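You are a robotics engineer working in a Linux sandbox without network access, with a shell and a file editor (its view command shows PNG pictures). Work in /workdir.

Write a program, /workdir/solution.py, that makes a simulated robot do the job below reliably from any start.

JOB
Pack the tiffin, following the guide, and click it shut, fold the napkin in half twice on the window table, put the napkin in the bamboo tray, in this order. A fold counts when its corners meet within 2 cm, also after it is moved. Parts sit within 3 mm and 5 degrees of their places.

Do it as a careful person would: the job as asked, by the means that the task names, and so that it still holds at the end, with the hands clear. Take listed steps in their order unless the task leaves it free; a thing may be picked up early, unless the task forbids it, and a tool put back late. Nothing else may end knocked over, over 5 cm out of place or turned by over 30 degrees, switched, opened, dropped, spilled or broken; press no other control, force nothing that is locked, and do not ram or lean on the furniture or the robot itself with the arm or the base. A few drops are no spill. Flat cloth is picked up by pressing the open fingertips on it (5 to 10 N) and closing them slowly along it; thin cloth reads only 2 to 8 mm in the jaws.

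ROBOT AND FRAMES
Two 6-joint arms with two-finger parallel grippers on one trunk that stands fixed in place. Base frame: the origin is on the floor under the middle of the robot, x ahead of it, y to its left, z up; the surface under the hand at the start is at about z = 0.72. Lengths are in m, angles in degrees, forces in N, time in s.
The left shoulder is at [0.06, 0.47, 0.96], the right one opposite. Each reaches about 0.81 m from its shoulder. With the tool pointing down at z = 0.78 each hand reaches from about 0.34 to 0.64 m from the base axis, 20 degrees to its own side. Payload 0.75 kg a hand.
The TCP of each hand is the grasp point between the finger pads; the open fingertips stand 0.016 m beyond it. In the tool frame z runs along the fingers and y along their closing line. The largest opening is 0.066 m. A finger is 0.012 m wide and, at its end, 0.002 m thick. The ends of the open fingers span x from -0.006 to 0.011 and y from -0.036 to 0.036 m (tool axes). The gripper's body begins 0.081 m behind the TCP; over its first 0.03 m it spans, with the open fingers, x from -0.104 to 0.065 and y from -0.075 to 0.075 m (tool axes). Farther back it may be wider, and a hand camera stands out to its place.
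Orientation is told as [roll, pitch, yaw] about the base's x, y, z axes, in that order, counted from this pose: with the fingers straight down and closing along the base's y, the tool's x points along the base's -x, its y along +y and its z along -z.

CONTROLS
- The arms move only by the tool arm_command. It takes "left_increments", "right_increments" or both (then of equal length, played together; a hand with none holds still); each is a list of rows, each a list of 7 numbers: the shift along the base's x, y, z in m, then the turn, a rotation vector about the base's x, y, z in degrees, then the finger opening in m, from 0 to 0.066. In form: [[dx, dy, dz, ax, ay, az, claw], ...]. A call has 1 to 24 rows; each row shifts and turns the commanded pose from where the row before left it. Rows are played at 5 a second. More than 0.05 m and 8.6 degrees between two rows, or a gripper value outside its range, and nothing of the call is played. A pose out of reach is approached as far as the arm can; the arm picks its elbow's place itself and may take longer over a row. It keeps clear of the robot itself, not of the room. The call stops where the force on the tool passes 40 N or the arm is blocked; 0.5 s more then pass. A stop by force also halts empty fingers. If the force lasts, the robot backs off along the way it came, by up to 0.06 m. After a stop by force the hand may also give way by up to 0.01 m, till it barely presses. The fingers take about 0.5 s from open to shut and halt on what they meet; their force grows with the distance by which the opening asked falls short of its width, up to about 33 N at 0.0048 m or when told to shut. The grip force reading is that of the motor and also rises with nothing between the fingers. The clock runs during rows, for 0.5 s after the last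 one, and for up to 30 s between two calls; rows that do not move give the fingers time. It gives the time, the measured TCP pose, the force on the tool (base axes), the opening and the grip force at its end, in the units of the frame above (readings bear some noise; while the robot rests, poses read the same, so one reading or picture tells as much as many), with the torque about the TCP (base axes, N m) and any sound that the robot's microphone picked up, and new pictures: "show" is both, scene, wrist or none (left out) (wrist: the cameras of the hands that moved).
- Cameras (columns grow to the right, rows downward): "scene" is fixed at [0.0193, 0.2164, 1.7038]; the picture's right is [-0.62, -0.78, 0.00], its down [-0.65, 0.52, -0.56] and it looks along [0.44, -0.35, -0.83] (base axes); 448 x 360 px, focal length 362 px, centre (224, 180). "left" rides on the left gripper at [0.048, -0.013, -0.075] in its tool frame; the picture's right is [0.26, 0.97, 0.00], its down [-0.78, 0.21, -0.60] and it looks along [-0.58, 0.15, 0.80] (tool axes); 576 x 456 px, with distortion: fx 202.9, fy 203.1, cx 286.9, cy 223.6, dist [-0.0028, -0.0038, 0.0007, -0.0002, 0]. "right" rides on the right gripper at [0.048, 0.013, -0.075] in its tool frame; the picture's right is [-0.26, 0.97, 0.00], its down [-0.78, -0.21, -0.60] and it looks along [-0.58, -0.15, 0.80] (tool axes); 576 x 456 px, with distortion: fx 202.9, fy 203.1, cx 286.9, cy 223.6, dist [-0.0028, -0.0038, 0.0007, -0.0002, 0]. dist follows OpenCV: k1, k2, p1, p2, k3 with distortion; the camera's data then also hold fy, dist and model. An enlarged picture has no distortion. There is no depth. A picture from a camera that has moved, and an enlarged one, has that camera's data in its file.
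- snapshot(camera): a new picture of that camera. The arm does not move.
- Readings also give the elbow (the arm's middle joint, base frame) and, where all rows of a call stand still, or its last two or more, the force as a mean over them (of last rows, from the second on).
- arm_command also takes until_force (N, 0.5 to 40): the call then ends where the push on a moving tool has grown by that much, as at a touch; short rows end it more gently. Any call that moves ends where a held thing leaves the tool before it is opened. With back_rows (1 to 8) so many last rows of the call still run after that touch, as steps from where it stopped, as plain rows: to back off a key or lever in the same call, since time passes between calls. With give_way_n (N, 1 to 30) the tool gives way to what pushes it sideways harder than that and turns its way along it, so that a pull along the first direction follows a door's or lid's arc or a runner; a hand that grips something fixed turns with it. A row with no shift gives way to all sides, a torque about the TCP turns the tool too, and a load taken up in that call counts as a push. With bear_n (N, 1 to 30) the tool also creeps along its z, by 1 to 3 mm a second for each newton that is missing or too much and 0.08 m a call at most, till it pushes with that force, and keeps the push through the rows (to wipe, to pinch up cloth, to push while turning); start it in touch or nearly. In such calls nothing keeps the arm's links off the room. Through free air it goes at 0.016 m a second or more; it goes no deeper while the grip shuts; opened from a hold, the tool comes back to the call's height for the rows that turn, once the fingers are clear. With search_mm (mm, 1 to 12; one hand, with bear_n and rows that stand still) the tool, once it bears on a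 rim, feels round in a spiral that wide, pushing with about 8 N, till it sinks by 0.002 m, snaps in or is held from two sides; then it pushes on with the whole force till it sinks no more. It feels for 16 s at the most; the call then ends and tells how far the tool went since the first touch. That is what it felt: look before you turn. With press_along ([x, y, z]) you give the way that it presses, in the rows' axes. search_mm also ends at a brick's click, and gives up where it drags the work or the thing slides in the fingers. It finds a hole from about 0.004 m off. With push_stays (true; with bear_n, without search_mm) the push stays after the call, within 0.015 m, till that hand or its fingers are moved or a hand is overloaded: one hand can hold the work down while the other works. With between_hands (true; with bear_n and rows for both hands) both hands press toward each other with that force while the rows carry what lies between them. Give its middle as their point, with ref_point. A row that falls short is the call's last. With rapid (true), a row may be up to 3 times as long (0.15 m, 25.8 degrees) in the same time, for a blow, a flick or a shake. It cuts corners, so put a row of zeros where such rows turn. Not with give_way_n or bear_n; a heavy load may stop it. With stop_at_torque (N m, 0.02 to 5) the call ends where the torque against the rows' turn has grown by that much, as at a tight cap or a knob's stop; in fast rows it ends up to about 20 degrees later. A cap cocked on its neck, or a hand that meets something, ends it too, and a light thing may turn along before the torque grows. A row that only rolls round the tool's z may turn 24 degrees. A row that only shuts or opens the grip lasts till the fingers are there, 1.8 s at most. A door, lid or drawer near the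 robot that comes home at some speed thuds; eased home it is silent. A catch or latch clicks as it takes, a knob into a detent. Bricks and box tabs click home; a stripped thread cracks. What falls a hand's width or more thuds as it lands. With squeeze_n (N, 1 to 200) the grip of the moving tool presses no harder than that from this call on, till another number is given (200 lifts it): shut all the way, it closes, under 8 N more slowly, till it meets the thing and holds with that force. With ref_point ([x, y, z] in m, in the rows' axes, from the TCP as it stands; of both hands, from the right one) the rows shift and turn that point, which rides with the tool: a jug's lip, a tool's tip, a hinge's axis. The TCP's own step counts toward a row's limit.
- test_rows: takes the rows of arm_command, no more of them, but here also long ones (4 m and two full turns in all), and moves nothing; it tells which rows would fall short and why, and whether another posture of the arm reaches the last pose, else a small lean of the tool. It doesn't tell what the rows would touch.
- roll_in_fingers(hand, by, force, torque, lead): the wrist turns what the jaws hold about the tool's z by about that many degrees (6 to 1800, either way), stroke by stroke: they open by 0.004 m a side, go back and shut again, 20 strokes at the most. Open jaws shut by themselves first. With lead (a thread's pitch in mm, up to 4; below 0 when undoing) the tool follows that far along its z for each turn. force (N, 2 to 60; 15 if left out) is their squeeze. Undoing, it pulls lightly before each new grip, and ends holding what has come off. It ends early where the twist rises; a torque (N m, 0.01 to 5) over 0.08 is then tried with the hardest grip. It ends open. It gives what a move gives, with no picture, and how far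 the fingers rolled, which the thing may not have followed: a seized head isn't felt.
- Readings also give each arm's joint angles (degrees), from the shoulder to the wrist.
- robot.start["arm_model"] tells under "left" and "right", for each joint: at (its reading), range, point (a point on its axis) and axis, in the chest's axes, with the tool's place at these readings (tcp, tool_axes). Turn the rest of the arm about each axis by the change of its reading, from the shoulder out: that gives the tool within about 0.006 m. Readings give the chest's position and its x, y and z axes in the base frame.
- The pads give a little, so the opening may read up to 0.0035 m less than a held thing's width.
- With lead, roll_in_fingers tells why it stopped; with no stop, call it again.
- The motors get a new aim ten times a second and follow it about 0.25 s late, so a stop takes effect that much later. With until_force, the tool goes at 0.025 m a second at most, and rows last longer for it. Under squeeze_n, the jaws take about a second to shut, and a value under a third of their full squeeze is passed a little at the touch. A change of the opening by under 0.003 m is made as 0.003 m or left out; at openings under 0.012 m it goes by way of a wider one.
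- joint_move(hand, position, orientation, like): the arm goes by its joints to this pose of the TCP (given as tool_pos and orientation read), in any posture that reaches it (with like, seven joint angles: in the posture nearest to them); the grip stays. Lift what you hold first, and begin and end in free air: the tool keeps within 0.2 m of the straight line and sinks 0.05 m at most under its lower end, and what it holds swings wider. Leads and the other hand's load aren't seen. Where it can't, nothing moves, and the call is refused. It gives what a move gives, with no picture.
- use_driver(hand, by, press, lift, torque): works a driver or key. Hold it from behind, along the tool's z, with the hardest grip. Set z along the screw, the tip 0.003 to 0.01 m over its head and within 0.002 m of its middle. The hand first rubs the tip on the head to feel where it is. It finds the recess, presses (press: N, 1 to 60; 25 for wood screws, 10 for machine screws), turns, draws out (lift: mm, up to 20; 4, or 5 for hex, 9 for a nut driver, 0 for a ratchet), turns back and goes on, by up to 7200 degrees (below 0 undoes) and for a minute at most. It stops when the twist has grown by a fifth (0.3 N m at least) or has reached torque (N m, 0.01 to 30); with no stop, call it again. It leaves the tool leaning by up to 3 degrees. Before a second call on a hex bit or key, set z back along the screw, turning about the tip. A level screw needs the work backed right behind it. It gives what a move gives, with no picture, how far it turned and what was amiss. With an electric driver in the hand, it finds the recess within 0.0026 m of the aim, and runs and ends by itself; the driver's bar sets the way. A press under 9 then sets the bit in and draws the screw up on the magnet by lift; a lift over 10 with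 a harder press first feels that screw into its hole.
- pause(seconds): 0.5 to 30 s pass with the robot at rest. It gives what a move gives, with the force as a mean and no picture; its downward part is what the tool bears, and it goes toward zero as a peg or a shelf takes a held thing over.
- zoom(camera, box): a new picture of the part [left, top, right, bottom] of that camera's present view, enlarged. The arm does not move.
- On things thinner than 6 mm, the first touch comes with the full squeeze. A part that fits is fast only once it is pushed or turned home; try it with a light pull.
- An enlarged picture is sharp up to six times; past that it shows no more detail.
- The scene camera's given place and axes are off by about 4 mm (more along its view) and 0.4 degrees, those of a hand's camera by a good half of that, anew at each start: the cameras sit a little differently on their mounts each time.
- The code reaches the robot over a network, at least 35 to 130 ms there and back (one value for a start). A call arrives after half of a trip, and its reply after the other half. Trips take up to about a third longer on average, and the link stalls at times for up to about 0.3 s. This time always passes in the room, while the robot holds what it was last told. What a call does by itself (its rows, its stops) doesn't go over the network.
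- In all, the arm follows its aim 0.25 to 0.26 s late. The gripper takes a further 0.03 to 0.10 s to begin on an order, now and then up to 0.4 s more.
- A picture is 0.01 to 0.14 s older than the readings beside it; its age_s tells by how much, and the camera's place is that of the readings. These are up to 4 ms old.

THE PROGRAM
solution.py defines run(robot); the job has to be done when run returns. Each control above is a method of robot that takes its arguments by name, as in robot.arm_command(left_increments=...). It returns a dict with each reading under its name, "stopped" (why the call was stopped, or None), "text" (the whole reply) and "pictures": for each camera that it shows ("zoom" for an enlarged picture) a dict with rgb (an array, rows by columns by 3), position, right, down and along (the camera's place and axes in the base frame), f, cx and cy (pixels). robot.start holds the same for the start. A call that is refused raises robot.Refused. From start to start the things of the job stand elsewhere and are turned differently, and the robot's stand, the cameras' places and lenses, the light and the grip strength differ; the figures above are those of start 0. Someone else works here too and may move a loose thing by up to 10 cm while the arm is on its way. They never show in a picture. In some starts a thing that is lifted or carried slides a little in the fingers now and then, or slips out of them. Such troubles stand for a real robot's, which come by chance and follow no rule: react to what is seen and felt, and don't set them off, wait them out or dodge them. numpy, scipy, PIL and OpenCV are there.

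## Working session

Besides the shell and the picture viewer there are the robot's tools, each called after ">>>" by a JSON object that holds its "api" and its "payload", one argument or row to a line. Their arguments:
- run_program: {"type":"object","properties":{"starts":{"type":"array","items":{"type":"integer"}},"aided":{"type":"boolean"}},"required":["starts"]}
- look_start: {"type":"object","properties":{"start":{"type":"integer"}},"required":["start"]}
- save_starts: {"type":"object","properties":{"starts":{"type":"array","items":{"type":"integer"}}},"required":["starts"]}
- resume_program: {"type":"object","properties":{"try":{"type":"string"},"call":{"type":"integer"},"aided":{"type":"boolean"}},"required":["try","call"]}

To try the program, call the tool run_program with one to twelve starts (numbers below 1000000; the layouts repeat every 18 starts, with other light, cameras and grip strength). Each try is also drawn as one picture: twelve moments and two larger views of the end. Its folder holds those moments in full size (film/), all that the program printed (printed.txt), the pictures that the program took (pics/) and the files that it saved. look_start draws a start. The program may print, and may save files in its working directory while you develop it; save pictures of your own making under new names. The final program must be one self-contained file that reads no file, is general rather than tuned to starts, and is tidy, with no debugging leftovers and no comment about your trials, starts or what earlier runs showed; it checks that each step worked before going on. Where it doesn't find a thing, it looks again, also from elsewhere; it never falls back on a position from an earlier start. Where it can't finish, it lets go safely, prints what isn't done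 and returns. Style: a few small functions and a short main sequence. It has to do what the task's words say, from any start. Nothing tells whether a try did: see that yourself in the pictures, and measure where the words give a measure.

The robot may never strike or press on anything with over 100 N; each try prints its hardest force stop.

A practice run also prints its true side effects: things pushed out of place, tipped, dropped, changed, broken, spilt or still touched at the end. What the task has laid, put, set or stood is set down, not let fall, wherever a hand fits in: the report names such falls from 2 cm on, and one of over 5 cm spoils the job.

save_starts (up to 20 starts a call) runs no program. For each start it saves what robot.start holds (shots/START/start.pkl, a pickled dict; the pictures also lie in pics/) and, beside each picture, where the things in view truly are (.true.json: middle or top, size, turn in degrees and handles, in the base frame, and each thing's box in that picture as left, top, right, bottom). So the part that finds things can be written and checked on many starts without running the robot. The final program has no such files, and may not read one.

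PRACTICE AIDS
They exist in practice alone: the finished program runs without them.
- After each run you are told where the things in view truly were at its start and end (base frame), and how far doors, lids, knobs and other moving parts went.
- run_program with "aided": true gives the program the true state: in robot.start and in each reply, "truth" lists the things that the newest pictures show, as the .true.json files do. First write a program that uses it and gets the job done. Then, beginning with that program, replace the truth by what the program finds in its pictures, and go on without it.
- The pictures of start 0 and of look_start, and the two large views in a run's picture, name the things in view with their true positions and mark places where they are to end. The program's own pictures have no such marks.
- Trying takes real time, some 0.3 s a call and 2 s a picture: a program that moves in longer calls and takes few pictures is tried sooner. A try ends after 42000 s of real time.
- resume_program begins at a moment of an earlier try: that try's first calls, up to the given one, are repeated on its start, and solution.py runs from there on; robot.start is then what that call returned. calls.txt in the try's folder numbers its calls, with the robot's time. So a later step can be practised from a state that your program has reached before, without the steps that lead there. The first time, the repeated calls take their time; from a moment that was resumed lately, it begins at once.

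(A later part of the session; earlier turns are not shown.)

View /workdir/start0/pics/000_scene.png

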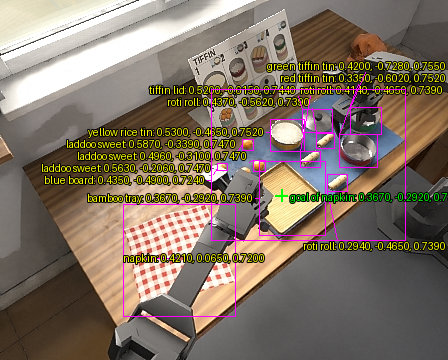

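```bash
cd /workdir; cat runs/105_start1/printed.txt | tail -5; cat t46.py t39.py
```

```text
calibL 483 0.1
box [452,171] [260,255] -9 ph [-2, 12] rest [-24,-93] rest [-6,-6] rest [-6,-6] rest [-6,-6] box [439,87] [257,259] -12 l-3r-1 l-1 w 2.9 2.5 w 2.1 1.5 hang [[-5],[3]] left [[2,-2],[12,-5]] MAX1 13 t=161
box [394,37] [128,258] -150 l-6r-1 l+4 l-4 g [9,8,8,8] <l+4,10 r-2,9> <l-1,8> pre [7,0,0,4] g [24,9,10,21] shut [36,16,18,33] w 7.4 4.9 <l-2,53 r+13,80> w 2.7 2.7 hang [[-17,-12,9,20],[0,-6,6,0],[1,1,-3,2]] left [[-11,-9,9,12],[2,-5,6,-3]] MAX2 23 t=276
w 2.7 2.7 hang [[6,4,6,-16],[0,3,-4,1],[4,4,-3,-5]]   !! t=293.3 ["right hand out of reach, approached as far as the arm can: row 1 (row 1: the arm would meet the robot's body; "]
TROUBLE the hands cannot keep in step
CASES={19:(P(.386,.033,TABLE_Z),-149),28:(P(.390,.036,TABLE_Z),-148),18:(P(.383,.031,TABLE_Z),-149)}
VAR=eval(open('/workdir/var.txt').read())
def run(robot):
    k=int(open('/workdir/k.txt').read()); DRY or open('/workdir/k.txt','w').write(str(k+1)); V=VAR[int(os.environ.get('K',k))%len(VAR)]; print(V,end=' '); globals().update(V)
    d=Dev(robot,'/workdir/data/s89_%d.pkl'%S); L,R=d.L,d.R; napkin_hooks(d); d.stage=2; hook(d)
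    if DRY: R.move(*R.reaching(P(.38,0,.94),hand_pose(1.5))); L.move(P(.33,.3,.96),hand_pose(.5))
    an=D(CASES[S][1]); box=Box(CASES[S][0],np.array([.13,.26]),an,turn(an*UP).T[:2])
    try: HAND=='R' or park(R); second_fold(L,R,box,1)
    finally: d.save()
VAR=[(.046,.03,.015),(.04,0,.015),(.066,.026,.02)]
def run(robot):
    k=int(open('/workdir/k.txt').read()); DRY or open('/workdir/k.txt','w').write(str(k+1)); V=VAR[k%len(VAR)]; print(V,end=' ')
    d=Dev(robot,'/workdir/data/s87_4.pkl'); L,R=d.L,d.R; napkin_hooks(d); d.stage=3; globals().update(KEEL=V,JAM=.02)
    if DRY: L.move(P(.33,.3,.96),hand_pose(.5)); d.boxes=[Box(P(.385,.05,.72),np.array([.13,.13]),D(-149),turn(D(-149)*UP).T[:2])]
    box,_=survey(R,SECOND_END-.06*heading(SECOND_WAY),FIRST_WAY); put_napkin(R,box,d.thing(d.true('bamboo tray')[0]))
    R.move(P(.3,-.5,.98),hand_pose(-1)); DRY or d.pic('end',P(.36,-.26,.73),.12)
    d.save()
```

```bash
cd /workdir && python3 - <<'E'
import re
s=open('src/70_napkin.py').read()
s=s.replace("np.array([0.37, 0.12, TABLE_Z]), np.radians(121)","np.array([0.395, 0.105, TABLE_Z]), np.radians(121)\nSTART_OF_WAY = np.array([0.38, 0.0, TABLE_Z])")
s=s.replace("RIN, SPAN, NECK, LEAN1, LEAN2 = 0.045,","RIN, SPAN, NECK, LEAN1, LEAN2 = 0.05,")
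s=s.replace('''    poses = hover({left: tip_pose(box.middle - 0.043 * inward, hand_pose(back, 0.27, box.angle)),
                   right: tip_pose(box.middle + RIN * inward, hand_pose(box.angle, 0.3, back))}, box, red)''','''    poses = hover({right: tip_pose(box.middle + RIN * inward, hand_pose(box.angle, 0.3, back)),
                   left: tip_pose(box.middle - 0.045 * inward, hand_pose(back, 0.27, box.angle))}, box, red)''')
s=s.replace("(end + way * heading(toward) + max(height - loop, 0.014) * UP","(end + way * (1 - 4 * loop) * heading(toward) + max(height - loop, 0.014) * UP")
a=s.index("def slide_napkin"); b=s.index("def line_ends")
s=s[:a]+'''def slide_napkin(arm, pose, shift, spin=0.0):
    """Press the open fingertips on the napkin, and draw and turn it on the table."""
    arm.opening, (pos, rot), light = OPEN, pose, dict(PRESS, bear_n=4)
    arm.move(pos + 0.07 * UP, rot)
    press_on({arm: pose}, light if spin else PRESS)
    DEBUG("see", "on")
    for _ in range(4):
        rest, twist = at(pos + shift - arm.pos, 0), spin - turn_between(rot, arm.rot)[2]
        count = int(max(np.linalg.norm(rest) / 0.008, abs(twist) / 0.07))
        if count > 1:
            play({arm: [[*rest / count, 0, 0, np.degrees(twist) / count, OPEN]] * count}, **light)
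    lift_off([arm], 0.016)
    arm.move(arm.pos + 0.06 * UP)


'''+s[b:]
s=s.replace("def press_on(poses):","def press_on(poses, push=PRESS):")
s=s.replace("arm.opening]] * 9 for arm in poses}, **PRESS)","arm.opening]] * 9 for arm in poses}, **push)")
s=s.replace("[[0] * 6 + [arm.opening]] * 2 for arm in poses}, **PRESS)","[[0] * 6 + [arm.opening]] * 2 for arm in poses}, **push)")
s=s.replace("def put_napkin","""def turn_napkin(arm, box):
    \"\"\"Turn the folded napkin on the table till its last crease faces the tray.\"\"\"
    spin = wrap(np.pi - box.angle)
    slide_napkin(arm, arm.reaching(box.middle, hand_pose(box.angle + TURN_YAW)), START_OF_WAY - box.middle, spin)
    DEBUG("left", -np.pi / 2)


def put_napkin""")
s=s.replace("KEEL = (","TURN_YAW = -np.pi\nKEEL = (")
open('src/70_napkin.py','w').write(s)
s=open('t_naph.py').read()
s=s.replace("slide_napkin(L,box.middle,mid-box.middle)","sh=mid-box.middle; slide_napkin(L,L.reaching(box.middle+.07*unit(sh),hand_pose(wrap(bearing(sh),np.pi))),sh)")
s=s.replace("R_=R if d.stage==3 or","R_=R if d.stage==4 or").replace("if a[0] in('press','ruck','rise'): return","if a[0] in('press','ruck','rise','on'): return")
s=s.replace("tag=='left' and pic(tag,at(R.tip,.75)-.04*heading(a[0])+.04*X if d.stage>1 else P(.39,0,.75),.14 if d.stage>1 else .18)","tag=='left' and (d.look(R if d.stage==4 else L),pic(tag,at(corners(d).mean(0),.74)+(d.stage==1)*.065*heading(a[0]),.12 if d.stage>1 else .18))")
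s=s.replace("second_fold(L,R,box,-reds[1]); park(L)","second_fold(L,R,box,-reds[1]); park(R)")
s=s.replace("box,_=survey(R,SECOND_END-.06*heading(SECOND_WAY),SECOND_WAY-np.pi/2); put_napkin","box,_=survey(L,SECOND_END-.06*heading(SECOND_WAY),SECOND_WAY-np.pi/2); turn_napkin(L,box); park(L)\n        box,_=survey(R,START_OF_WAY,np.pi); put_napkin")
s=s.replace("bx(P(.39,.05,.72),(.13,.13),FIRST_WAY)]","bx(P(.423,.058,.72),(.13,.13),SECOND_WAY-np.pi/2),bx(START_OF_WAY,(.13,.13),np.pi)]")
s=s.replace("        globals().update(Cloth=Fake,","        inner=turn_napkin; globals().update(turn_napkin=lambda *a:(inner(*a),d.boxes.pop(0)),Cloth=Fake,")
open('t_naph.py','w').write(s)
E
echo "[dict(),dict(SPAN=.06),dict(NECK=.028)]" > var.txt; echo 0 > k.txt; sed -i "s/V.get('steps',(1,2))/V.get('steps',(1,2,3))/" t16.py; cat t_common.py t_naph.py t16.py > t.py; ./build.sh t.py; DRY=1 V=1 python3 dry.py 1 2>&1 | tail -20
```

```text
{} calib 553 0.13
calibL 786 0.06
ph [0, 0] shut l [396,174,732] q[ 36  34 104  16  35 -66] z[-0.   -0.21 -0.98] r [395,-36,730] q[ 50  50  74  10  47 -47] z[-0.    0.21 -0.98]
hang l [462,195,866] q[ 37  20  99 -12  45 -16] z[ 0.31 -0.06 -0.95] r [568,10,866] q[ 42  56  42   7  48 -84] z[ 0.35  0.44 -0.82]
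down l [301,103,735] q[ 60  32 110 -19  27  16] z[ 0.23 -0.11 -0.97] r [408,-83,735] q[ 45  44  87  15  39 -87] z[ 0.02  0.25 -0.97]
shut l [439,66,733] q[39 60 51 15 74 66] z[-0.23 -0.13 -0.96] r [359,9,739] q[  62   48   78  -14   40 -139] z[ 0.26  0.15 -0.95]
hang l [524,-11,847] q[36 56 43 30 59 53] z[ 0.04 -0.58 -0.82] r [441,-72,846] q[  53   36   78  -20   55 -150] z[ 0.35 -0.01 -0.94]
down l [436,135,735] q[33 46 80 20 56 52] z[-0.17 -0.24 -0.96] r [354,75,735] q[  67   63   48  -18   60 -137] z[ 0.31  0.06 -0.95]
shut l [327,292,961] q[ 32  -7 113   0  72  61] z[ 0.02 -0.01 -1.  ] r [375,-53,736] q[ 53  50  72   0  59 143] z[-0.01 -0.01 -1.  ]
down l [327,292,961] q[ 32  -7 113   0  72  61] z[ 0.02 -0.01 -1.  ] r [412,-279,743] q[ 28  31 109   0  40 117] z[ 0.  0. -1.]
dry ok 217.60000000000014 100
```

>>> {"api": "run_program", "payload": {
  "starts": [1,11,18,19,23,28],
  "aided": true
}}

```text
start 1: the program ran to its end; ended at 346 s after 234 calls; force stops 0; side effects: none; picture: runs/106_start1/film.png
truly, at the start (base frame, m): yellow rice tin middle [0.578, -0.411, 0.752], turned -90.0 degrees; roti roll middle [0.342, -0.412, 0.739], turned 0.0 degrees; roti roll middle [0.402, -0.412, 0.739], turned 0.0 degrees; roti roll middle [0.455, -0.423, 0.739], turned 15.0 degrees; laddoo sweet middle [0.549, -0.202, 0.747], turned -90.0 degrees; laddoo sweet middle [0.549, -0.277, 0.747], turned -90.0 degrees; laddoo sweet middle [0.625, -0.17, 0.747], turned -158.0 degrees; laddoo sweet middle [0.641, -0.254, 0.747], turned -134.0 degrees; red tiffin tin middle [0.383, -0.549, 0.752], turned -90.0 degrees; green tiffin tin middle [0.469, -0.675, 0.755], turned -90.0 degrees; tiffin lid middle [0.568, -0.562, 0.744], turned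 -90.0 degrees; napkin middle [0.452, 0.172, 0.72], its own corners [[0.339, 0.326, 0.721], [0.299, 0.069, 0.721], [0.558, 0.025, 0.721], [0.598, 0.282, 0.722]], 100% lying open; tray top [0.415, -0.239, 0.733], turned -90.0 degrees; bamboo tray middle [0.415, -0.239, 0.739], turned -90.0 degrees; blue board middle [0.483, -0.437, 0.724], turned -90.0 degrees
truly, at the end (base frame, m): yellow rice tin middle [0.578, -0.411, 0.752], turned -90.0 degrees; roti roll middle [0.342, -0.412, 0.739], turned 0.0 degrees; roti roll middle [0.402, -0.412, 0.739], turned 0.0 degrees; roti roll middle [0.455, -0.423, 0.739], turned 15.0 degrees; laddoo sweet middle [0.549, -0.202, 0.747], turned -90.0 degrees; laddoo sweet middle [0.549, -0.277, 0.747], turned -90.0 degrees; laddoo sweet middle [0.625, -0.17, 0.747], turned -158.0 degrees; laddoo sweet middle [0.641, -0.254, 0.747], turned -134.0 degrees; red tiffin tin middle [0.383, -0.549, 0.752], turned -90.0 degrees; green tiffin tin middle [0.469, -0.675, 0.755], turned -90.0 degrees; tiffin lid middle [0.568, -0.562, 0.744], turned -90.0 degrees; napkin middle [0.412, -0.239, 0.737], its own corners [[0.36, -0.177, 0.734], [0.369, -0.154, 0.734], [0.334, -0.175, 0.734], [0.36, -0.191, 0.734]], 32% lying open; tray top [0.415, -0.239, 0.733], turned -90.0 degrees; bamboo tray middle [0.415, -0.239, 0.739], turned -90.0 degrees; blue board middle [0.483, -0.437, 0.724], turned -90.0 degrees; tiffin guide middle [0.82, -0.383, 0.853], turned -100.0 degrees
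{'NECK': 0.028} calib 264 0.21
calibL 478 0.1
box [452,171] [261,255] -9 ph [-2, 12] box [439,87] [256,260] -12 l-4r-1 l-0 w 2.5 2.3 w 2.1 2.1 hang [[-3],[-9]] left [[2,1],[-4,1]] MAX1 4 t=166
box [400,32] [130,260] -150 r+2l-2 g [8,9,9,8] <r-6,8 l+1,13> <r+2,2> pre [6,5,5,6] g [24,16,21,23] shut [32,17,39,32] w 2.7 4.2 <r-1,57 l+4,67> w 2.5 2.7 hang [[6,0,-2,-4],[-19,12,1,6],[21,-18,-2,0]] left [[-6,17,-1,-11],[-18,20,-2,0]] MAX2 44 t=257
box [411,77] [137,138] 29 left [[-3,9,1,-8],[-20,22,0,-1]] MAX3 44 t=298
box [377,6] [142,137] 163   !! t=327.1 ['stopped in row 4 (right hand): the held thing left the tool; the commanded pose is now the measured one']
keel [1,3,-1,0] w 1.7 left [[-1,20,-3,-17],[-22,13,4,4]] MAX4 41 t=346
in tray [-59.  65.  -5.]

start 11: the program ran to its end; ended at 354 s after 264 calls; force stops 0; side effects: none; picture: runs/106_start11/film.png
truly, at the start (base frame, m): yellow rice tin middle [0.526, -0.451, 0.752], turned -93.0 degrees; roti roll middle [0.298, -0.412, 0.739], turned 3.0 degrees; roti roll middle [0.35, -0.441, 0.739], turned -3.0 degrees; roti roll middle [0.411, -0.468, 0.739], turned -149.0 degrees; laddoo sweet middle [0.513, -0.22, 0.747], turned 91.0 degrees; laddoo sweet middle [0.508, -0.284, 0.747], turned -31.0 degrees; laddoo sweet middle [0.577, -0.244, 0.747], turned -93.0 degrees; laddoo sweet middle [0.572, -0.319, 0.747], turned -93.0 degrees; red tiffin tin middle [0.323, -0.577, 0.752], turned -93.0 degrees; green tiffin tin middle [0.401, -0.708, 0.755], turned -93.0 degrees; tiffin lid middle [0.507, -0.601, 0.744], turned -93.0 degrees; napkin middle [0.433, 0.131, 0.72], its own corners [[0.308, 0.275, 0.721], [0.289, 0.016, 0.721], [0.551, -0.006, 0.721], [0.57, 0.253, 0.722]],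 100% lying open; window table top [0.605, -0.45, 0.72], turned -90.0 degrees; tray top [0.373, -0.269, 0.733], turned -93.0 degrees; blue board middle [0.429, -0.471, 0.724], turned -93.0 degrees; bamboo tray middle [0.373, -0.269, 0.739], turned -93.0 degrees
truly, at the end (base frame, m): yellow rice tin middle [0.526, -0.451, 0.752], turned -93.0 degrees; roti roll middle [0.298, -0.412, 0.739], turned 3.0 degrees; roti roll middle [0.35, -0.441, 0.739], turned -3.0 degrees; roti roll middle [0.411, -0.468, 0.739], turned -149.0 degrees; laddoo sweet middle [0.513, -0.22, 0.747], turned 91.0 degrees; laddoo sweet middle [0.508, -0.284, 0.747], turned -31.0 degrees; laddoo sweet middle [0.577, -0.244, 0.747], turned -93.0 degrees; laddoo sweet middle [0.572, -0.319, 0.747], turned -93.0 degrees; red tiffin tin middle [0.323, -0.577, 0.752], turned -93.0 degrees; green tiffin tin middle [0.401, -0.708, 0.755], turned -93.0 degrees; tiffin lid middle [0.507, -0.601, 0.744], turned -93.0 degrees; napkin middle [0.382, -0.277, 0.736], its own corners [[0.322, -0.2, 0.734], [0.348, -0.215, 0.735], [0.328, -0.215, 0.738], [0.32, -0.227, 0.734]], 27% lying open; window table top [0.605, -0.45, 0.72], turned -90.0 degrees; tray top [0.373, -0.269, 0.733], turned -93.0 degrees; bamboo tray middle [0.373, -0.269, 0.739], turned -93.0 degrees; blue board middle [0.429, -0.471, 0.724], turned -93.0 degrees
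{'SPAN': 0.06} calib 274 0.19
calibL 463 0.13
box [440,129] [260,260] -5 ph [-3, -13] l+3r+2 l-4 l-1 w 2.1 3.0 w 1.9 1.9 hang [[-23],[-6]] left [[5,-21],[7,-10]] MAX1 22 t=141
box [394,23] [126,261] -153 r+4l-1 r-0 g [10,7,8,10] <r-1,12 l+7,15> <l+6,17> <l+3,18> <l-1,15> pre [14,3,3,12] g [43,17,18,40] shut [48,19,22,45] w 3.0 6.6 <r+3,67 l-3,65> w 2.9 2.9 hang [[8,-3,-1,-4],[6,17,-10,-12],[-2,7,-9,3]] left [[8,-5,6,-10],[7,17,-11,-13]] MAX2 31 t=266
box [410,76] [138,133] 26 left [[4,-7,9,-6],[5,17,-9,-14]] MAX3 31 t=304
box [370,6] [139,132] 168 keel [3,2,-2,3] w 3.4 left [[-1,0,14,-13],[-1,19,-8,-9]] MAX4 30 t=354
in tray [-43.  55.  -4.]

start 18: the program ran to its end; ended at 301 s after 203 calls; force stops 0; side effects: none; picture: runs/106_start18/film.png
truly, at the start (base frame, m): yellow rice tin middle [0.53, -0.465, 0.752], turned -90.0 degrees; roti roll middle [0.294, -0.465, 0.739], turned 0.0 degrees; roti roll middle [0.437, -0.562, 0.739], turned -176.0 degrees; roti roll middle [0.414, -0.465, 0.739], turned 0.0 degrees; laddoo sweet middle [0.501, -0.255, 0.747], turned -90.0 degrees; laddoo sweet middle [0.496, -0.31, 0.747], turned 172.0 degrees; laddoo sweet middle [0.563, -0.206, 0.747], turned -82.0 degrees; laddoo sweet middle [0.587, -0.339, 0.747], turned 156.0 degrees; red tiffin tin middle [0.335, -0.602, 0.752], turned -90.0 degrees; green tiffin tin middle [0.42, -0.728, 0.755], turned -90.0 degrees; tiffin lid middle [0.52, -0.615, 0.744], turned -90.0 degrees; napkin middle [0.421, 0.065, 0.72], its own corners [[0.334, 0.235, 0.721], [0.253, -0.012, 0.721], [0.502, -0.097, 0.721], [0.582, 0.15, 0.722]], 100% lying open; tray top [0.367, -0.292, 0.733], turned -90.0 degrees; bamboo tray middle [0.367, -0.292, 0.739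], turned -90.0 degrees; blue board middle [0.435, -0.49, 0.724], turned -90.0 degrees
truly, at the end (base frame, m): yellow rice tin middle [0.53, -0.465, 0.752], turned -90.0 degrees; roti roll middle [0.294, -0.466, 0.739], turned 0.0 degrees; roti roll middle [0.437, -0.562, 0.739], turned -176.0 degrees; roti roll middle [0.414, -0.466, 0.739], turned 0.0 degrees; laddoo sweet middle [0.501, -0.255, 0.747], turned -90.0 degrees; laddoo sweet middle [0.496, -0.31, 0.747], turned 172.0 degrees; laddoo sweet middle [0.563, -0.206, 0.747], turned -82.0 degrees; laddoo sweet middle [0.587, -0.339, 0.747], turned 156.0 degrees; red tiffin tin middle [0.335, -0.602, 0.752], turned -90.0 degrees; green tiffin tin middle [0.42, -0.728, 0.755], turned -90.0 degrees; tiffin lid middle [0.52, -0.615, 0.744], turned -90.0 degrees; napkin middle [0.368, -0.3, 0.739], its own corners [[0.302, -0.243, 0.754], [0.312, -0.245, 0.753], [0.307, -0.242, 0.757], [0.286, -0.267, 0.734]], 28% lying open; tray top [0.368, -0.338, 0.733], turned -90.0 degrees; bamboo tray middle [0.368, -0.338, 0.739], turned -90.0 degrees; blue board middle [0.435, -0.49, 0.724], turned -90.0 degrees; tiffin guide middle [0.763, -0.488, 0.853], turned -88.0 degrees
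{'SPAN': 0.06} calib 271 0.26
calibL 455 0.1
box [425,65] [255,258] -18 ph [0, -12] l-4r+2 l+2 w 2.6 3.0 w 1.7 2.0 hang [[-5],[2]] left [[2,-4],[7,-5]] MAX1 9 t=133
box [397,33] [131,259] -149 r+0l-2 g [9,7,6,9] <r+0,16 l+2,17> pre [12,2,2,13] g [32,7,10,32] shut [40,15,17,56] w 3.3 3.3 <r+1,66 l-6,67> w 3.0 3.3 hang [[4,2,-2,-4],[2,10,-2,-10],[-2,-4,-6,10]] left [[8,5,5,-18],[-1,7,4,-9]] MAX2 28 t=212
box [416,76] [140,136] 31 left [[7,3,4,-13],[0,7,5,-12]] MAX3 25 t=252
box [381,2] [141,136] 169 keel [0,1,0,1] w 2.3 left [[7,4,6,-18],[5,10,0,-16]] MAX4 40 t=301
in tray [-66.  89.  11.]

start 19: the program ran to its end; ended at 344 s after 239 calls; force stops 0; side effects: none; picture: runs/106_start19/film.png
truly, at the start (base frame, m): yellow rice tin middle [0.578, -0.411, 0.752], turned -90.0 degrees; roti roll middle [0.342, -0.412, 0.739], turned 0.0 degrees; roti roll middle [0.402, -0.412, 0.739], turned 0.0 degrees; roti roll middle [0.455, -0.423, 0.739], turned 15.0 degrees; laddoo sweet middle [0.549, -0.202, 0.747], turned -90.0 degrees; laddoo sweet middle [0.549, -0.277, 0.747], turned -90.0 degrees; laddoo sweet middle [0.625, -0.17, 0.747], turned -158.0 degrees; laddoo sweet middle [0.641, -0.254, 0.747], turned -134.0 degrees; red tiffin tin middle [0.383, -0.549, 0.752], turned -90.0 degrees; green tiffin tin middle [0.469, -0.675, 0.755], turned -90.0 degrees; tiffin lid middle [0.568, -0.562, 0.744], turned -90.0 degrees; napkin middle [0.452, 0.172, 0.72], its own corners [[0.339, 0.326, 0.721], [0.299, 0.069, 0.721], [0.558, 0.025, 0.721], [0.598, 0.282, 0.722]], 100% lying open; window table top [0.655, -0.4, 0.72], turned -90.0 degrees; tray top [0.415, -0.239, 0.733], turned -90.0 degrees; bamboo tray middle [0.415, -0.239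, 0.739], turned -90.0 degrees; blue board middle [0.483, -0.437, 0.724], turned -90.0 degrees
truly, at the end (base frame, m): yellow rice tin middle [0.578, -0.411, 0.752], turned -90.0 degrees; roti roll middle [0.342, -0.412, 0.739], turned 0.0 degrees; roti roll middle [0.402, -0.412, 0.739], turned 0.0 degrees; roti roll middle [0.455, -0.423, 0.739], turned 15.0 degrees; laddoo sweet middle [0.549, -0.202, 0.747], turned -90.0 degrees; laddoo sweet middle [0.549, -0.277, 0.747], turned -90.0 degrees; laddoo sweet middle [0.625, -0.17, 0.747], turned -158.0 degrees; laddoo sweet middle [0.641, -0.254, 0.747], turned -134.0 degrees; red tiffin tin middle [0.383, -0.549, 0.752], turned -90.0 degrees; green tiffin tin middle [0.469, -0.675, 0.755], turned -90.0 degrees; tiffin lid middle [0.568, -0.562, 0.744], turned -90.0 degrees; napkin middle [0.418, -0.232, 0.738], its own corners [[0.366, -0.16, 0.734], [0.384, -0.148, 0.747], [0.336, -0.191, 0.734], [0.363, -0.182, 0.734]], 31% lying open; window table top [0.655, -0.4, 0.72], turned -90.0 degrees; tray top [0.415, -0.239, 0.733], turned -90.0 degrees; bamboo tray middle [0.415, -0.239, 0.739], turned -90.0 degrees; blue board middle [0.483, -0.437, 0.724], turned -90.0 degrees
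{} calib 283 0.23
calibL 504 0.13
box [452,172] [260,255] -9 ph [-2, 13] box [443,89] [257,259] -14 l-2r-1 w 3.2 3.0 w 2.1 1.5 hang [[-5],[1]] left [[2,-2],[3,-2]] MAX1 4 t=147
box [399,35] [132,260] -150 r+3l-1 r-2 g [8,8,9,7] <r-0,9 l+3,10> <l+3,8> pre [5,0,0,5] g [26,7,15,25] shut [33,5,23,33] w 3.2 8.9 <r-4,59 l-10,85> w 3.0 8.4 hang [[19,26,-23,-22],[-28,45,4,-21],[19,-9,-9,1]] left [[-12,17,3,-8],[-27,25,3,-1]] MAX2 60 t=257
box [413,60] [140,142] 17 left [[-7,13,3,-8],[-28,24,4,-1]] MAX3 56 t=295
box [372,6] [140,142] 157 keel [-1,0,-2,-2] w 1.7 left [[-21,22,10,-12],[-26,22,4,1]] MAX4 66 t=344
in tray [-53.  69.  -2.]

start 23: the program ran to its end; ended at 346 s after 258 calls; force stops 0; side effects: none; picture: runs/106_start23/film.png
truly, at the start (base frame, m): yellow rice tin middle [0.549, -0.444, 0.752], turned -105.0 degrees; roti roll middle [0.294, -0.465, 0.739], turned 0.0 degrees; roti roll middle [0.353, -0.445, 0.739], turned -95.0 degrees; roti roll middle [0.414, -0.465, 0.739], turned 0.0 degrees; laddoo sweet middle [0.514, -0.217, 0.747], turned 164.0 degrees; laddoo sweet middle [0.501, -0.33, 0.747], turned -90.0 degrees; laddoo sweet middle [0.569, -0.255, 0.747], turned -90.0 degrees; laddoo sweet middle [0.599, -0.312, 0.747], turned -76.0 degrees; red tiffin tin middle [0.335, -0.602, 0.752], turned -90.0 degrees; green tiffin tin middle [0.42, -0.728, 0.755], turned -90.0 degrees; tiffin lid middle [0.52, -0.615, 0.744], turned -90.0 degrees; napkin middle [0.371, 0.098, 0.72], its own corners [[0.254, 0.249, 0.721], [0.221, -0.009, 0.721], [0.481, -0.046, 0.721], [0.514, 0.212, 0.722]], 100% lying open; window table top [0.605, -0.45, 0.72], turned -90.0 degrees; tray top [0.367, -0.292, 0.733], turned -90.0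 degrees; bamboo tray middle [0.367, -0.292, 0.739], turned -90.0 degrees; blue board middle [0.435, -0.49, 0.724], turned -90.0 degrees
truly, at the end (base frame, m): yellow rice tin middle [0.549, -0.444, 0.752], turned -105.0 degrees; roti roll middle [0.294, -0.465, 0.739], turned 0.0 degrees; roti roll middle [0.353, -0.445, 0.739], turned -95.0 degrees; roti roll middle [0.414, -0.465, 0.739], turned 0.0 degrees; laddoo sweet middle [0.501, -0.33, 0.747], turned -90.0 degrees; laddoo sweet middle [0.569, -0.255, 0.747], turned -90.0 degrees; laddoo sweet middle [0.599, -0.312, 0.747], turned -76.0 degrees; red tiffin tin middle [0.335, -0.602, 0.752], turned -90.0 degrees; green tiffin tin middle [0.42, -0.728, 0.755], turned -90.0 degrees; tiffin lid middle [0.52, -0.615, 0.744], turned -90.0 degrees; napkin middle [0.362, -0.298, 0.736], its own corners [[0.287, -0.239, 0.734], [0.306, -0.239, 0.736], [0.292, -0.248, 0.736], [0.294, -0.245, 0.734]], 27% lying open; window table top [0.605, -0.45, 0.72], turned -90.0 degrees; tray top [0.368, -0.322, 0.733], turned -88.0 degrees; bamboo tray middle [0.368, -0.322, 0.739], turned -88.0 degrees; blue board middle [0.435, -0.49, 0.724], turned -90.0 degrees; tiffin guide middle [0.763, -0.437, 0.853], turned -84.0 degrees
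{} calib 241 0.26
calibL 432 0.11
box [377,104] [258,256] -7 ph [-2, -11] l-3r-0 l+1 w 2.8 2.8 w 2.0 1.6 hang [[-4],[-5]] left [[2,2],[-3,2]] MAX1 3 t=127
box [398,35] [129,259] -149 r+3l-1 r-1 g [12,6,7,11] <r-1,13 l+4,15> <l+7,13> <l+7,14> <l+6,16> pre [11,3,3,10] g [33,12,16,32] shut [39,15,23,37] w 3.2 6.4 <r-3,62 l+5,63> w 3.2 2.8 hang [[25,3,-14,-14],[-3,4,-4,3],[16,-2,-10,-6]] left [[-1,9,1,-9],[-7,8,-3,2]] MAX2 19 t=254
box [408,79] [135,130] 25 left [[-2,9,1,-8],[-7,8,-3,2]] MAX3 19 t=290
box [375,8] [136,135] 178 keel [0,1,2,0] w 8.4 left [[-5,4,4,-2],[-3,11,-8,-1]] MAX4 19 t=346
in tray [-73.  79.  -4.]

start 28: the program ran to its end; ended at 359 s after 253 calls; force stops 0; side effects: none; picture: runs/106_start28/film.png
truly, at the start (base frame, m): yellow rice tin middle [0.535, -0.452, 0.752], turned -88.0 degrees; roti roll middle [0.299, -0.459, 0.739], turned 2.0 degrees; roti roll middle [0.359, -0.457, 0.739], turned 2.0 degrees; roti roll middle [0.406, -0.439, 0.739], turned 9.0 degrees; laddoo sweet middle [0.5, -0.243, 0.747], turned -88.0 degrees; laddoo sweet middle [0.512, -0.302, 0.747], turned 120.0 degrees; laddoo sweet middle [0.584, -0.214, 0.747], turned -130.0 degrees; laddoo sweet middle [0.574, -0.297, 0.747], turned 79.0 degrees; red tiffin tin middle [0.343, -0.595, 0.752], turned -88.0 degrees; green tiffin tin middle [0.432, -0.718, 0.755], turned -88.0 degrees; tiffin lid middle [0.529, -0.603, 0.744], turned -88.0 degrees; napkin middle [0.437, 0.136, 0.72], its own corners [[0.295, 0.264, 0.721], [0.307, 0.004, 0.721], [0.57, 0.013, 0.721], [0.558, 0.272, 0.722]], 100% lying open; tray top [0.367, -0.284, 0.733], turned -88.0 degrees; blue board middle [0.44, -0.48, 0.724], turned -88.0 degrees; bamboo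 tray middle [0.367, -0.284, 0.739], turned -88.0 degrees
truly, at the end (base frame, m): yellow rice tin middle [0.535, -0.452, 0.752], turned -88.0 degrees; roti roll middle [0.299, -0.459, 0.739], turned 2.0 degrees; roti roll middle [0.359, -0.457, 0.739], turned 2.0 degrees; roti roll middle [0.406, -0.439, 0.739], turned 9.0 degrees; laddoo sweet middle [0.5, -0.243, 0.747], turned -88.0 degrees; laddoo sweet middle [0.512, -0.302, 0.747], turned 120.0 degrees; laddoo sweet middle [0.584, -0.214, 0.747], turned -130.0 degrees; laddoo sweet middle [0.574, -0.297, 0.747], turned 79.0 degrees; red tiffin tin middle [0.343, -0.595, 0.752], turned -88.0 degrees; green tiffin tin middle [0.432, -0.718, 0.755], turned -88.0 degrees; tiffin lid middle [0.529, -0.603, 0.744], turned -88.0 degrees; napkin middle [0.364, -0.278, 0.739], its own corners [[0.29, -0.21, 0.734], [0.325, -0.2, 0.734], [0.288, -0.254, 0.735], [0.297, -0.229, 0.734]], 28% lying open; window table top [0.605, -0.45, 0.72], turned -90.0 degrees; tray top [0.367, -0.284, 0.733], turned -88.0 degrees; bamboo tray middle [0.367, -0.284, 0.739], turned -88.0 degrees; blue board middle [0.44, -0.48, 0.724], turned -88.0 degrees
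{'NECK': 0.028} calib 279 0.23
calibL 513 0.17
box [442,132] [259,259] 2 ph [-3, -13] l-5r+0 l+6 l+2 w 2.6 2.8 w 2.1 1.7 hang [[-12],[-7]] left [[0,-2],[0,-4]] MAX1 4 t=145
box [397,32] [127,259] -152 r+2l-3 l+1 g [9,8,9,7] <r-2,1 l+4,10> <l+3,6> <l-1,6> pre [4,-1,1,2] g [21,12,15,19] shut [33,16,25,30] w 4.6 8.0 <r+1,55 l-1,56> w 2.4 2.4 hang [[14,19,-17,-16],[-3,27,-15,-9],[9,-15,2,5]] left [[-4,17,-1,-13],[-5,24,-12,-8]] MAX2 44 t=265
box [409,70] [133,134] 24 left [[-9,14,3,-8],[-7,24,-11,-7]] MAX3 39 t=304
box [375,5] [137,136] 174 keel [-1,2,-2,-2] w 2.2 left [[-30,22,14,-6],[-13,26,-10,-3]] MAX4 65 t=359
in tray [-67.  61.  -5.]
```

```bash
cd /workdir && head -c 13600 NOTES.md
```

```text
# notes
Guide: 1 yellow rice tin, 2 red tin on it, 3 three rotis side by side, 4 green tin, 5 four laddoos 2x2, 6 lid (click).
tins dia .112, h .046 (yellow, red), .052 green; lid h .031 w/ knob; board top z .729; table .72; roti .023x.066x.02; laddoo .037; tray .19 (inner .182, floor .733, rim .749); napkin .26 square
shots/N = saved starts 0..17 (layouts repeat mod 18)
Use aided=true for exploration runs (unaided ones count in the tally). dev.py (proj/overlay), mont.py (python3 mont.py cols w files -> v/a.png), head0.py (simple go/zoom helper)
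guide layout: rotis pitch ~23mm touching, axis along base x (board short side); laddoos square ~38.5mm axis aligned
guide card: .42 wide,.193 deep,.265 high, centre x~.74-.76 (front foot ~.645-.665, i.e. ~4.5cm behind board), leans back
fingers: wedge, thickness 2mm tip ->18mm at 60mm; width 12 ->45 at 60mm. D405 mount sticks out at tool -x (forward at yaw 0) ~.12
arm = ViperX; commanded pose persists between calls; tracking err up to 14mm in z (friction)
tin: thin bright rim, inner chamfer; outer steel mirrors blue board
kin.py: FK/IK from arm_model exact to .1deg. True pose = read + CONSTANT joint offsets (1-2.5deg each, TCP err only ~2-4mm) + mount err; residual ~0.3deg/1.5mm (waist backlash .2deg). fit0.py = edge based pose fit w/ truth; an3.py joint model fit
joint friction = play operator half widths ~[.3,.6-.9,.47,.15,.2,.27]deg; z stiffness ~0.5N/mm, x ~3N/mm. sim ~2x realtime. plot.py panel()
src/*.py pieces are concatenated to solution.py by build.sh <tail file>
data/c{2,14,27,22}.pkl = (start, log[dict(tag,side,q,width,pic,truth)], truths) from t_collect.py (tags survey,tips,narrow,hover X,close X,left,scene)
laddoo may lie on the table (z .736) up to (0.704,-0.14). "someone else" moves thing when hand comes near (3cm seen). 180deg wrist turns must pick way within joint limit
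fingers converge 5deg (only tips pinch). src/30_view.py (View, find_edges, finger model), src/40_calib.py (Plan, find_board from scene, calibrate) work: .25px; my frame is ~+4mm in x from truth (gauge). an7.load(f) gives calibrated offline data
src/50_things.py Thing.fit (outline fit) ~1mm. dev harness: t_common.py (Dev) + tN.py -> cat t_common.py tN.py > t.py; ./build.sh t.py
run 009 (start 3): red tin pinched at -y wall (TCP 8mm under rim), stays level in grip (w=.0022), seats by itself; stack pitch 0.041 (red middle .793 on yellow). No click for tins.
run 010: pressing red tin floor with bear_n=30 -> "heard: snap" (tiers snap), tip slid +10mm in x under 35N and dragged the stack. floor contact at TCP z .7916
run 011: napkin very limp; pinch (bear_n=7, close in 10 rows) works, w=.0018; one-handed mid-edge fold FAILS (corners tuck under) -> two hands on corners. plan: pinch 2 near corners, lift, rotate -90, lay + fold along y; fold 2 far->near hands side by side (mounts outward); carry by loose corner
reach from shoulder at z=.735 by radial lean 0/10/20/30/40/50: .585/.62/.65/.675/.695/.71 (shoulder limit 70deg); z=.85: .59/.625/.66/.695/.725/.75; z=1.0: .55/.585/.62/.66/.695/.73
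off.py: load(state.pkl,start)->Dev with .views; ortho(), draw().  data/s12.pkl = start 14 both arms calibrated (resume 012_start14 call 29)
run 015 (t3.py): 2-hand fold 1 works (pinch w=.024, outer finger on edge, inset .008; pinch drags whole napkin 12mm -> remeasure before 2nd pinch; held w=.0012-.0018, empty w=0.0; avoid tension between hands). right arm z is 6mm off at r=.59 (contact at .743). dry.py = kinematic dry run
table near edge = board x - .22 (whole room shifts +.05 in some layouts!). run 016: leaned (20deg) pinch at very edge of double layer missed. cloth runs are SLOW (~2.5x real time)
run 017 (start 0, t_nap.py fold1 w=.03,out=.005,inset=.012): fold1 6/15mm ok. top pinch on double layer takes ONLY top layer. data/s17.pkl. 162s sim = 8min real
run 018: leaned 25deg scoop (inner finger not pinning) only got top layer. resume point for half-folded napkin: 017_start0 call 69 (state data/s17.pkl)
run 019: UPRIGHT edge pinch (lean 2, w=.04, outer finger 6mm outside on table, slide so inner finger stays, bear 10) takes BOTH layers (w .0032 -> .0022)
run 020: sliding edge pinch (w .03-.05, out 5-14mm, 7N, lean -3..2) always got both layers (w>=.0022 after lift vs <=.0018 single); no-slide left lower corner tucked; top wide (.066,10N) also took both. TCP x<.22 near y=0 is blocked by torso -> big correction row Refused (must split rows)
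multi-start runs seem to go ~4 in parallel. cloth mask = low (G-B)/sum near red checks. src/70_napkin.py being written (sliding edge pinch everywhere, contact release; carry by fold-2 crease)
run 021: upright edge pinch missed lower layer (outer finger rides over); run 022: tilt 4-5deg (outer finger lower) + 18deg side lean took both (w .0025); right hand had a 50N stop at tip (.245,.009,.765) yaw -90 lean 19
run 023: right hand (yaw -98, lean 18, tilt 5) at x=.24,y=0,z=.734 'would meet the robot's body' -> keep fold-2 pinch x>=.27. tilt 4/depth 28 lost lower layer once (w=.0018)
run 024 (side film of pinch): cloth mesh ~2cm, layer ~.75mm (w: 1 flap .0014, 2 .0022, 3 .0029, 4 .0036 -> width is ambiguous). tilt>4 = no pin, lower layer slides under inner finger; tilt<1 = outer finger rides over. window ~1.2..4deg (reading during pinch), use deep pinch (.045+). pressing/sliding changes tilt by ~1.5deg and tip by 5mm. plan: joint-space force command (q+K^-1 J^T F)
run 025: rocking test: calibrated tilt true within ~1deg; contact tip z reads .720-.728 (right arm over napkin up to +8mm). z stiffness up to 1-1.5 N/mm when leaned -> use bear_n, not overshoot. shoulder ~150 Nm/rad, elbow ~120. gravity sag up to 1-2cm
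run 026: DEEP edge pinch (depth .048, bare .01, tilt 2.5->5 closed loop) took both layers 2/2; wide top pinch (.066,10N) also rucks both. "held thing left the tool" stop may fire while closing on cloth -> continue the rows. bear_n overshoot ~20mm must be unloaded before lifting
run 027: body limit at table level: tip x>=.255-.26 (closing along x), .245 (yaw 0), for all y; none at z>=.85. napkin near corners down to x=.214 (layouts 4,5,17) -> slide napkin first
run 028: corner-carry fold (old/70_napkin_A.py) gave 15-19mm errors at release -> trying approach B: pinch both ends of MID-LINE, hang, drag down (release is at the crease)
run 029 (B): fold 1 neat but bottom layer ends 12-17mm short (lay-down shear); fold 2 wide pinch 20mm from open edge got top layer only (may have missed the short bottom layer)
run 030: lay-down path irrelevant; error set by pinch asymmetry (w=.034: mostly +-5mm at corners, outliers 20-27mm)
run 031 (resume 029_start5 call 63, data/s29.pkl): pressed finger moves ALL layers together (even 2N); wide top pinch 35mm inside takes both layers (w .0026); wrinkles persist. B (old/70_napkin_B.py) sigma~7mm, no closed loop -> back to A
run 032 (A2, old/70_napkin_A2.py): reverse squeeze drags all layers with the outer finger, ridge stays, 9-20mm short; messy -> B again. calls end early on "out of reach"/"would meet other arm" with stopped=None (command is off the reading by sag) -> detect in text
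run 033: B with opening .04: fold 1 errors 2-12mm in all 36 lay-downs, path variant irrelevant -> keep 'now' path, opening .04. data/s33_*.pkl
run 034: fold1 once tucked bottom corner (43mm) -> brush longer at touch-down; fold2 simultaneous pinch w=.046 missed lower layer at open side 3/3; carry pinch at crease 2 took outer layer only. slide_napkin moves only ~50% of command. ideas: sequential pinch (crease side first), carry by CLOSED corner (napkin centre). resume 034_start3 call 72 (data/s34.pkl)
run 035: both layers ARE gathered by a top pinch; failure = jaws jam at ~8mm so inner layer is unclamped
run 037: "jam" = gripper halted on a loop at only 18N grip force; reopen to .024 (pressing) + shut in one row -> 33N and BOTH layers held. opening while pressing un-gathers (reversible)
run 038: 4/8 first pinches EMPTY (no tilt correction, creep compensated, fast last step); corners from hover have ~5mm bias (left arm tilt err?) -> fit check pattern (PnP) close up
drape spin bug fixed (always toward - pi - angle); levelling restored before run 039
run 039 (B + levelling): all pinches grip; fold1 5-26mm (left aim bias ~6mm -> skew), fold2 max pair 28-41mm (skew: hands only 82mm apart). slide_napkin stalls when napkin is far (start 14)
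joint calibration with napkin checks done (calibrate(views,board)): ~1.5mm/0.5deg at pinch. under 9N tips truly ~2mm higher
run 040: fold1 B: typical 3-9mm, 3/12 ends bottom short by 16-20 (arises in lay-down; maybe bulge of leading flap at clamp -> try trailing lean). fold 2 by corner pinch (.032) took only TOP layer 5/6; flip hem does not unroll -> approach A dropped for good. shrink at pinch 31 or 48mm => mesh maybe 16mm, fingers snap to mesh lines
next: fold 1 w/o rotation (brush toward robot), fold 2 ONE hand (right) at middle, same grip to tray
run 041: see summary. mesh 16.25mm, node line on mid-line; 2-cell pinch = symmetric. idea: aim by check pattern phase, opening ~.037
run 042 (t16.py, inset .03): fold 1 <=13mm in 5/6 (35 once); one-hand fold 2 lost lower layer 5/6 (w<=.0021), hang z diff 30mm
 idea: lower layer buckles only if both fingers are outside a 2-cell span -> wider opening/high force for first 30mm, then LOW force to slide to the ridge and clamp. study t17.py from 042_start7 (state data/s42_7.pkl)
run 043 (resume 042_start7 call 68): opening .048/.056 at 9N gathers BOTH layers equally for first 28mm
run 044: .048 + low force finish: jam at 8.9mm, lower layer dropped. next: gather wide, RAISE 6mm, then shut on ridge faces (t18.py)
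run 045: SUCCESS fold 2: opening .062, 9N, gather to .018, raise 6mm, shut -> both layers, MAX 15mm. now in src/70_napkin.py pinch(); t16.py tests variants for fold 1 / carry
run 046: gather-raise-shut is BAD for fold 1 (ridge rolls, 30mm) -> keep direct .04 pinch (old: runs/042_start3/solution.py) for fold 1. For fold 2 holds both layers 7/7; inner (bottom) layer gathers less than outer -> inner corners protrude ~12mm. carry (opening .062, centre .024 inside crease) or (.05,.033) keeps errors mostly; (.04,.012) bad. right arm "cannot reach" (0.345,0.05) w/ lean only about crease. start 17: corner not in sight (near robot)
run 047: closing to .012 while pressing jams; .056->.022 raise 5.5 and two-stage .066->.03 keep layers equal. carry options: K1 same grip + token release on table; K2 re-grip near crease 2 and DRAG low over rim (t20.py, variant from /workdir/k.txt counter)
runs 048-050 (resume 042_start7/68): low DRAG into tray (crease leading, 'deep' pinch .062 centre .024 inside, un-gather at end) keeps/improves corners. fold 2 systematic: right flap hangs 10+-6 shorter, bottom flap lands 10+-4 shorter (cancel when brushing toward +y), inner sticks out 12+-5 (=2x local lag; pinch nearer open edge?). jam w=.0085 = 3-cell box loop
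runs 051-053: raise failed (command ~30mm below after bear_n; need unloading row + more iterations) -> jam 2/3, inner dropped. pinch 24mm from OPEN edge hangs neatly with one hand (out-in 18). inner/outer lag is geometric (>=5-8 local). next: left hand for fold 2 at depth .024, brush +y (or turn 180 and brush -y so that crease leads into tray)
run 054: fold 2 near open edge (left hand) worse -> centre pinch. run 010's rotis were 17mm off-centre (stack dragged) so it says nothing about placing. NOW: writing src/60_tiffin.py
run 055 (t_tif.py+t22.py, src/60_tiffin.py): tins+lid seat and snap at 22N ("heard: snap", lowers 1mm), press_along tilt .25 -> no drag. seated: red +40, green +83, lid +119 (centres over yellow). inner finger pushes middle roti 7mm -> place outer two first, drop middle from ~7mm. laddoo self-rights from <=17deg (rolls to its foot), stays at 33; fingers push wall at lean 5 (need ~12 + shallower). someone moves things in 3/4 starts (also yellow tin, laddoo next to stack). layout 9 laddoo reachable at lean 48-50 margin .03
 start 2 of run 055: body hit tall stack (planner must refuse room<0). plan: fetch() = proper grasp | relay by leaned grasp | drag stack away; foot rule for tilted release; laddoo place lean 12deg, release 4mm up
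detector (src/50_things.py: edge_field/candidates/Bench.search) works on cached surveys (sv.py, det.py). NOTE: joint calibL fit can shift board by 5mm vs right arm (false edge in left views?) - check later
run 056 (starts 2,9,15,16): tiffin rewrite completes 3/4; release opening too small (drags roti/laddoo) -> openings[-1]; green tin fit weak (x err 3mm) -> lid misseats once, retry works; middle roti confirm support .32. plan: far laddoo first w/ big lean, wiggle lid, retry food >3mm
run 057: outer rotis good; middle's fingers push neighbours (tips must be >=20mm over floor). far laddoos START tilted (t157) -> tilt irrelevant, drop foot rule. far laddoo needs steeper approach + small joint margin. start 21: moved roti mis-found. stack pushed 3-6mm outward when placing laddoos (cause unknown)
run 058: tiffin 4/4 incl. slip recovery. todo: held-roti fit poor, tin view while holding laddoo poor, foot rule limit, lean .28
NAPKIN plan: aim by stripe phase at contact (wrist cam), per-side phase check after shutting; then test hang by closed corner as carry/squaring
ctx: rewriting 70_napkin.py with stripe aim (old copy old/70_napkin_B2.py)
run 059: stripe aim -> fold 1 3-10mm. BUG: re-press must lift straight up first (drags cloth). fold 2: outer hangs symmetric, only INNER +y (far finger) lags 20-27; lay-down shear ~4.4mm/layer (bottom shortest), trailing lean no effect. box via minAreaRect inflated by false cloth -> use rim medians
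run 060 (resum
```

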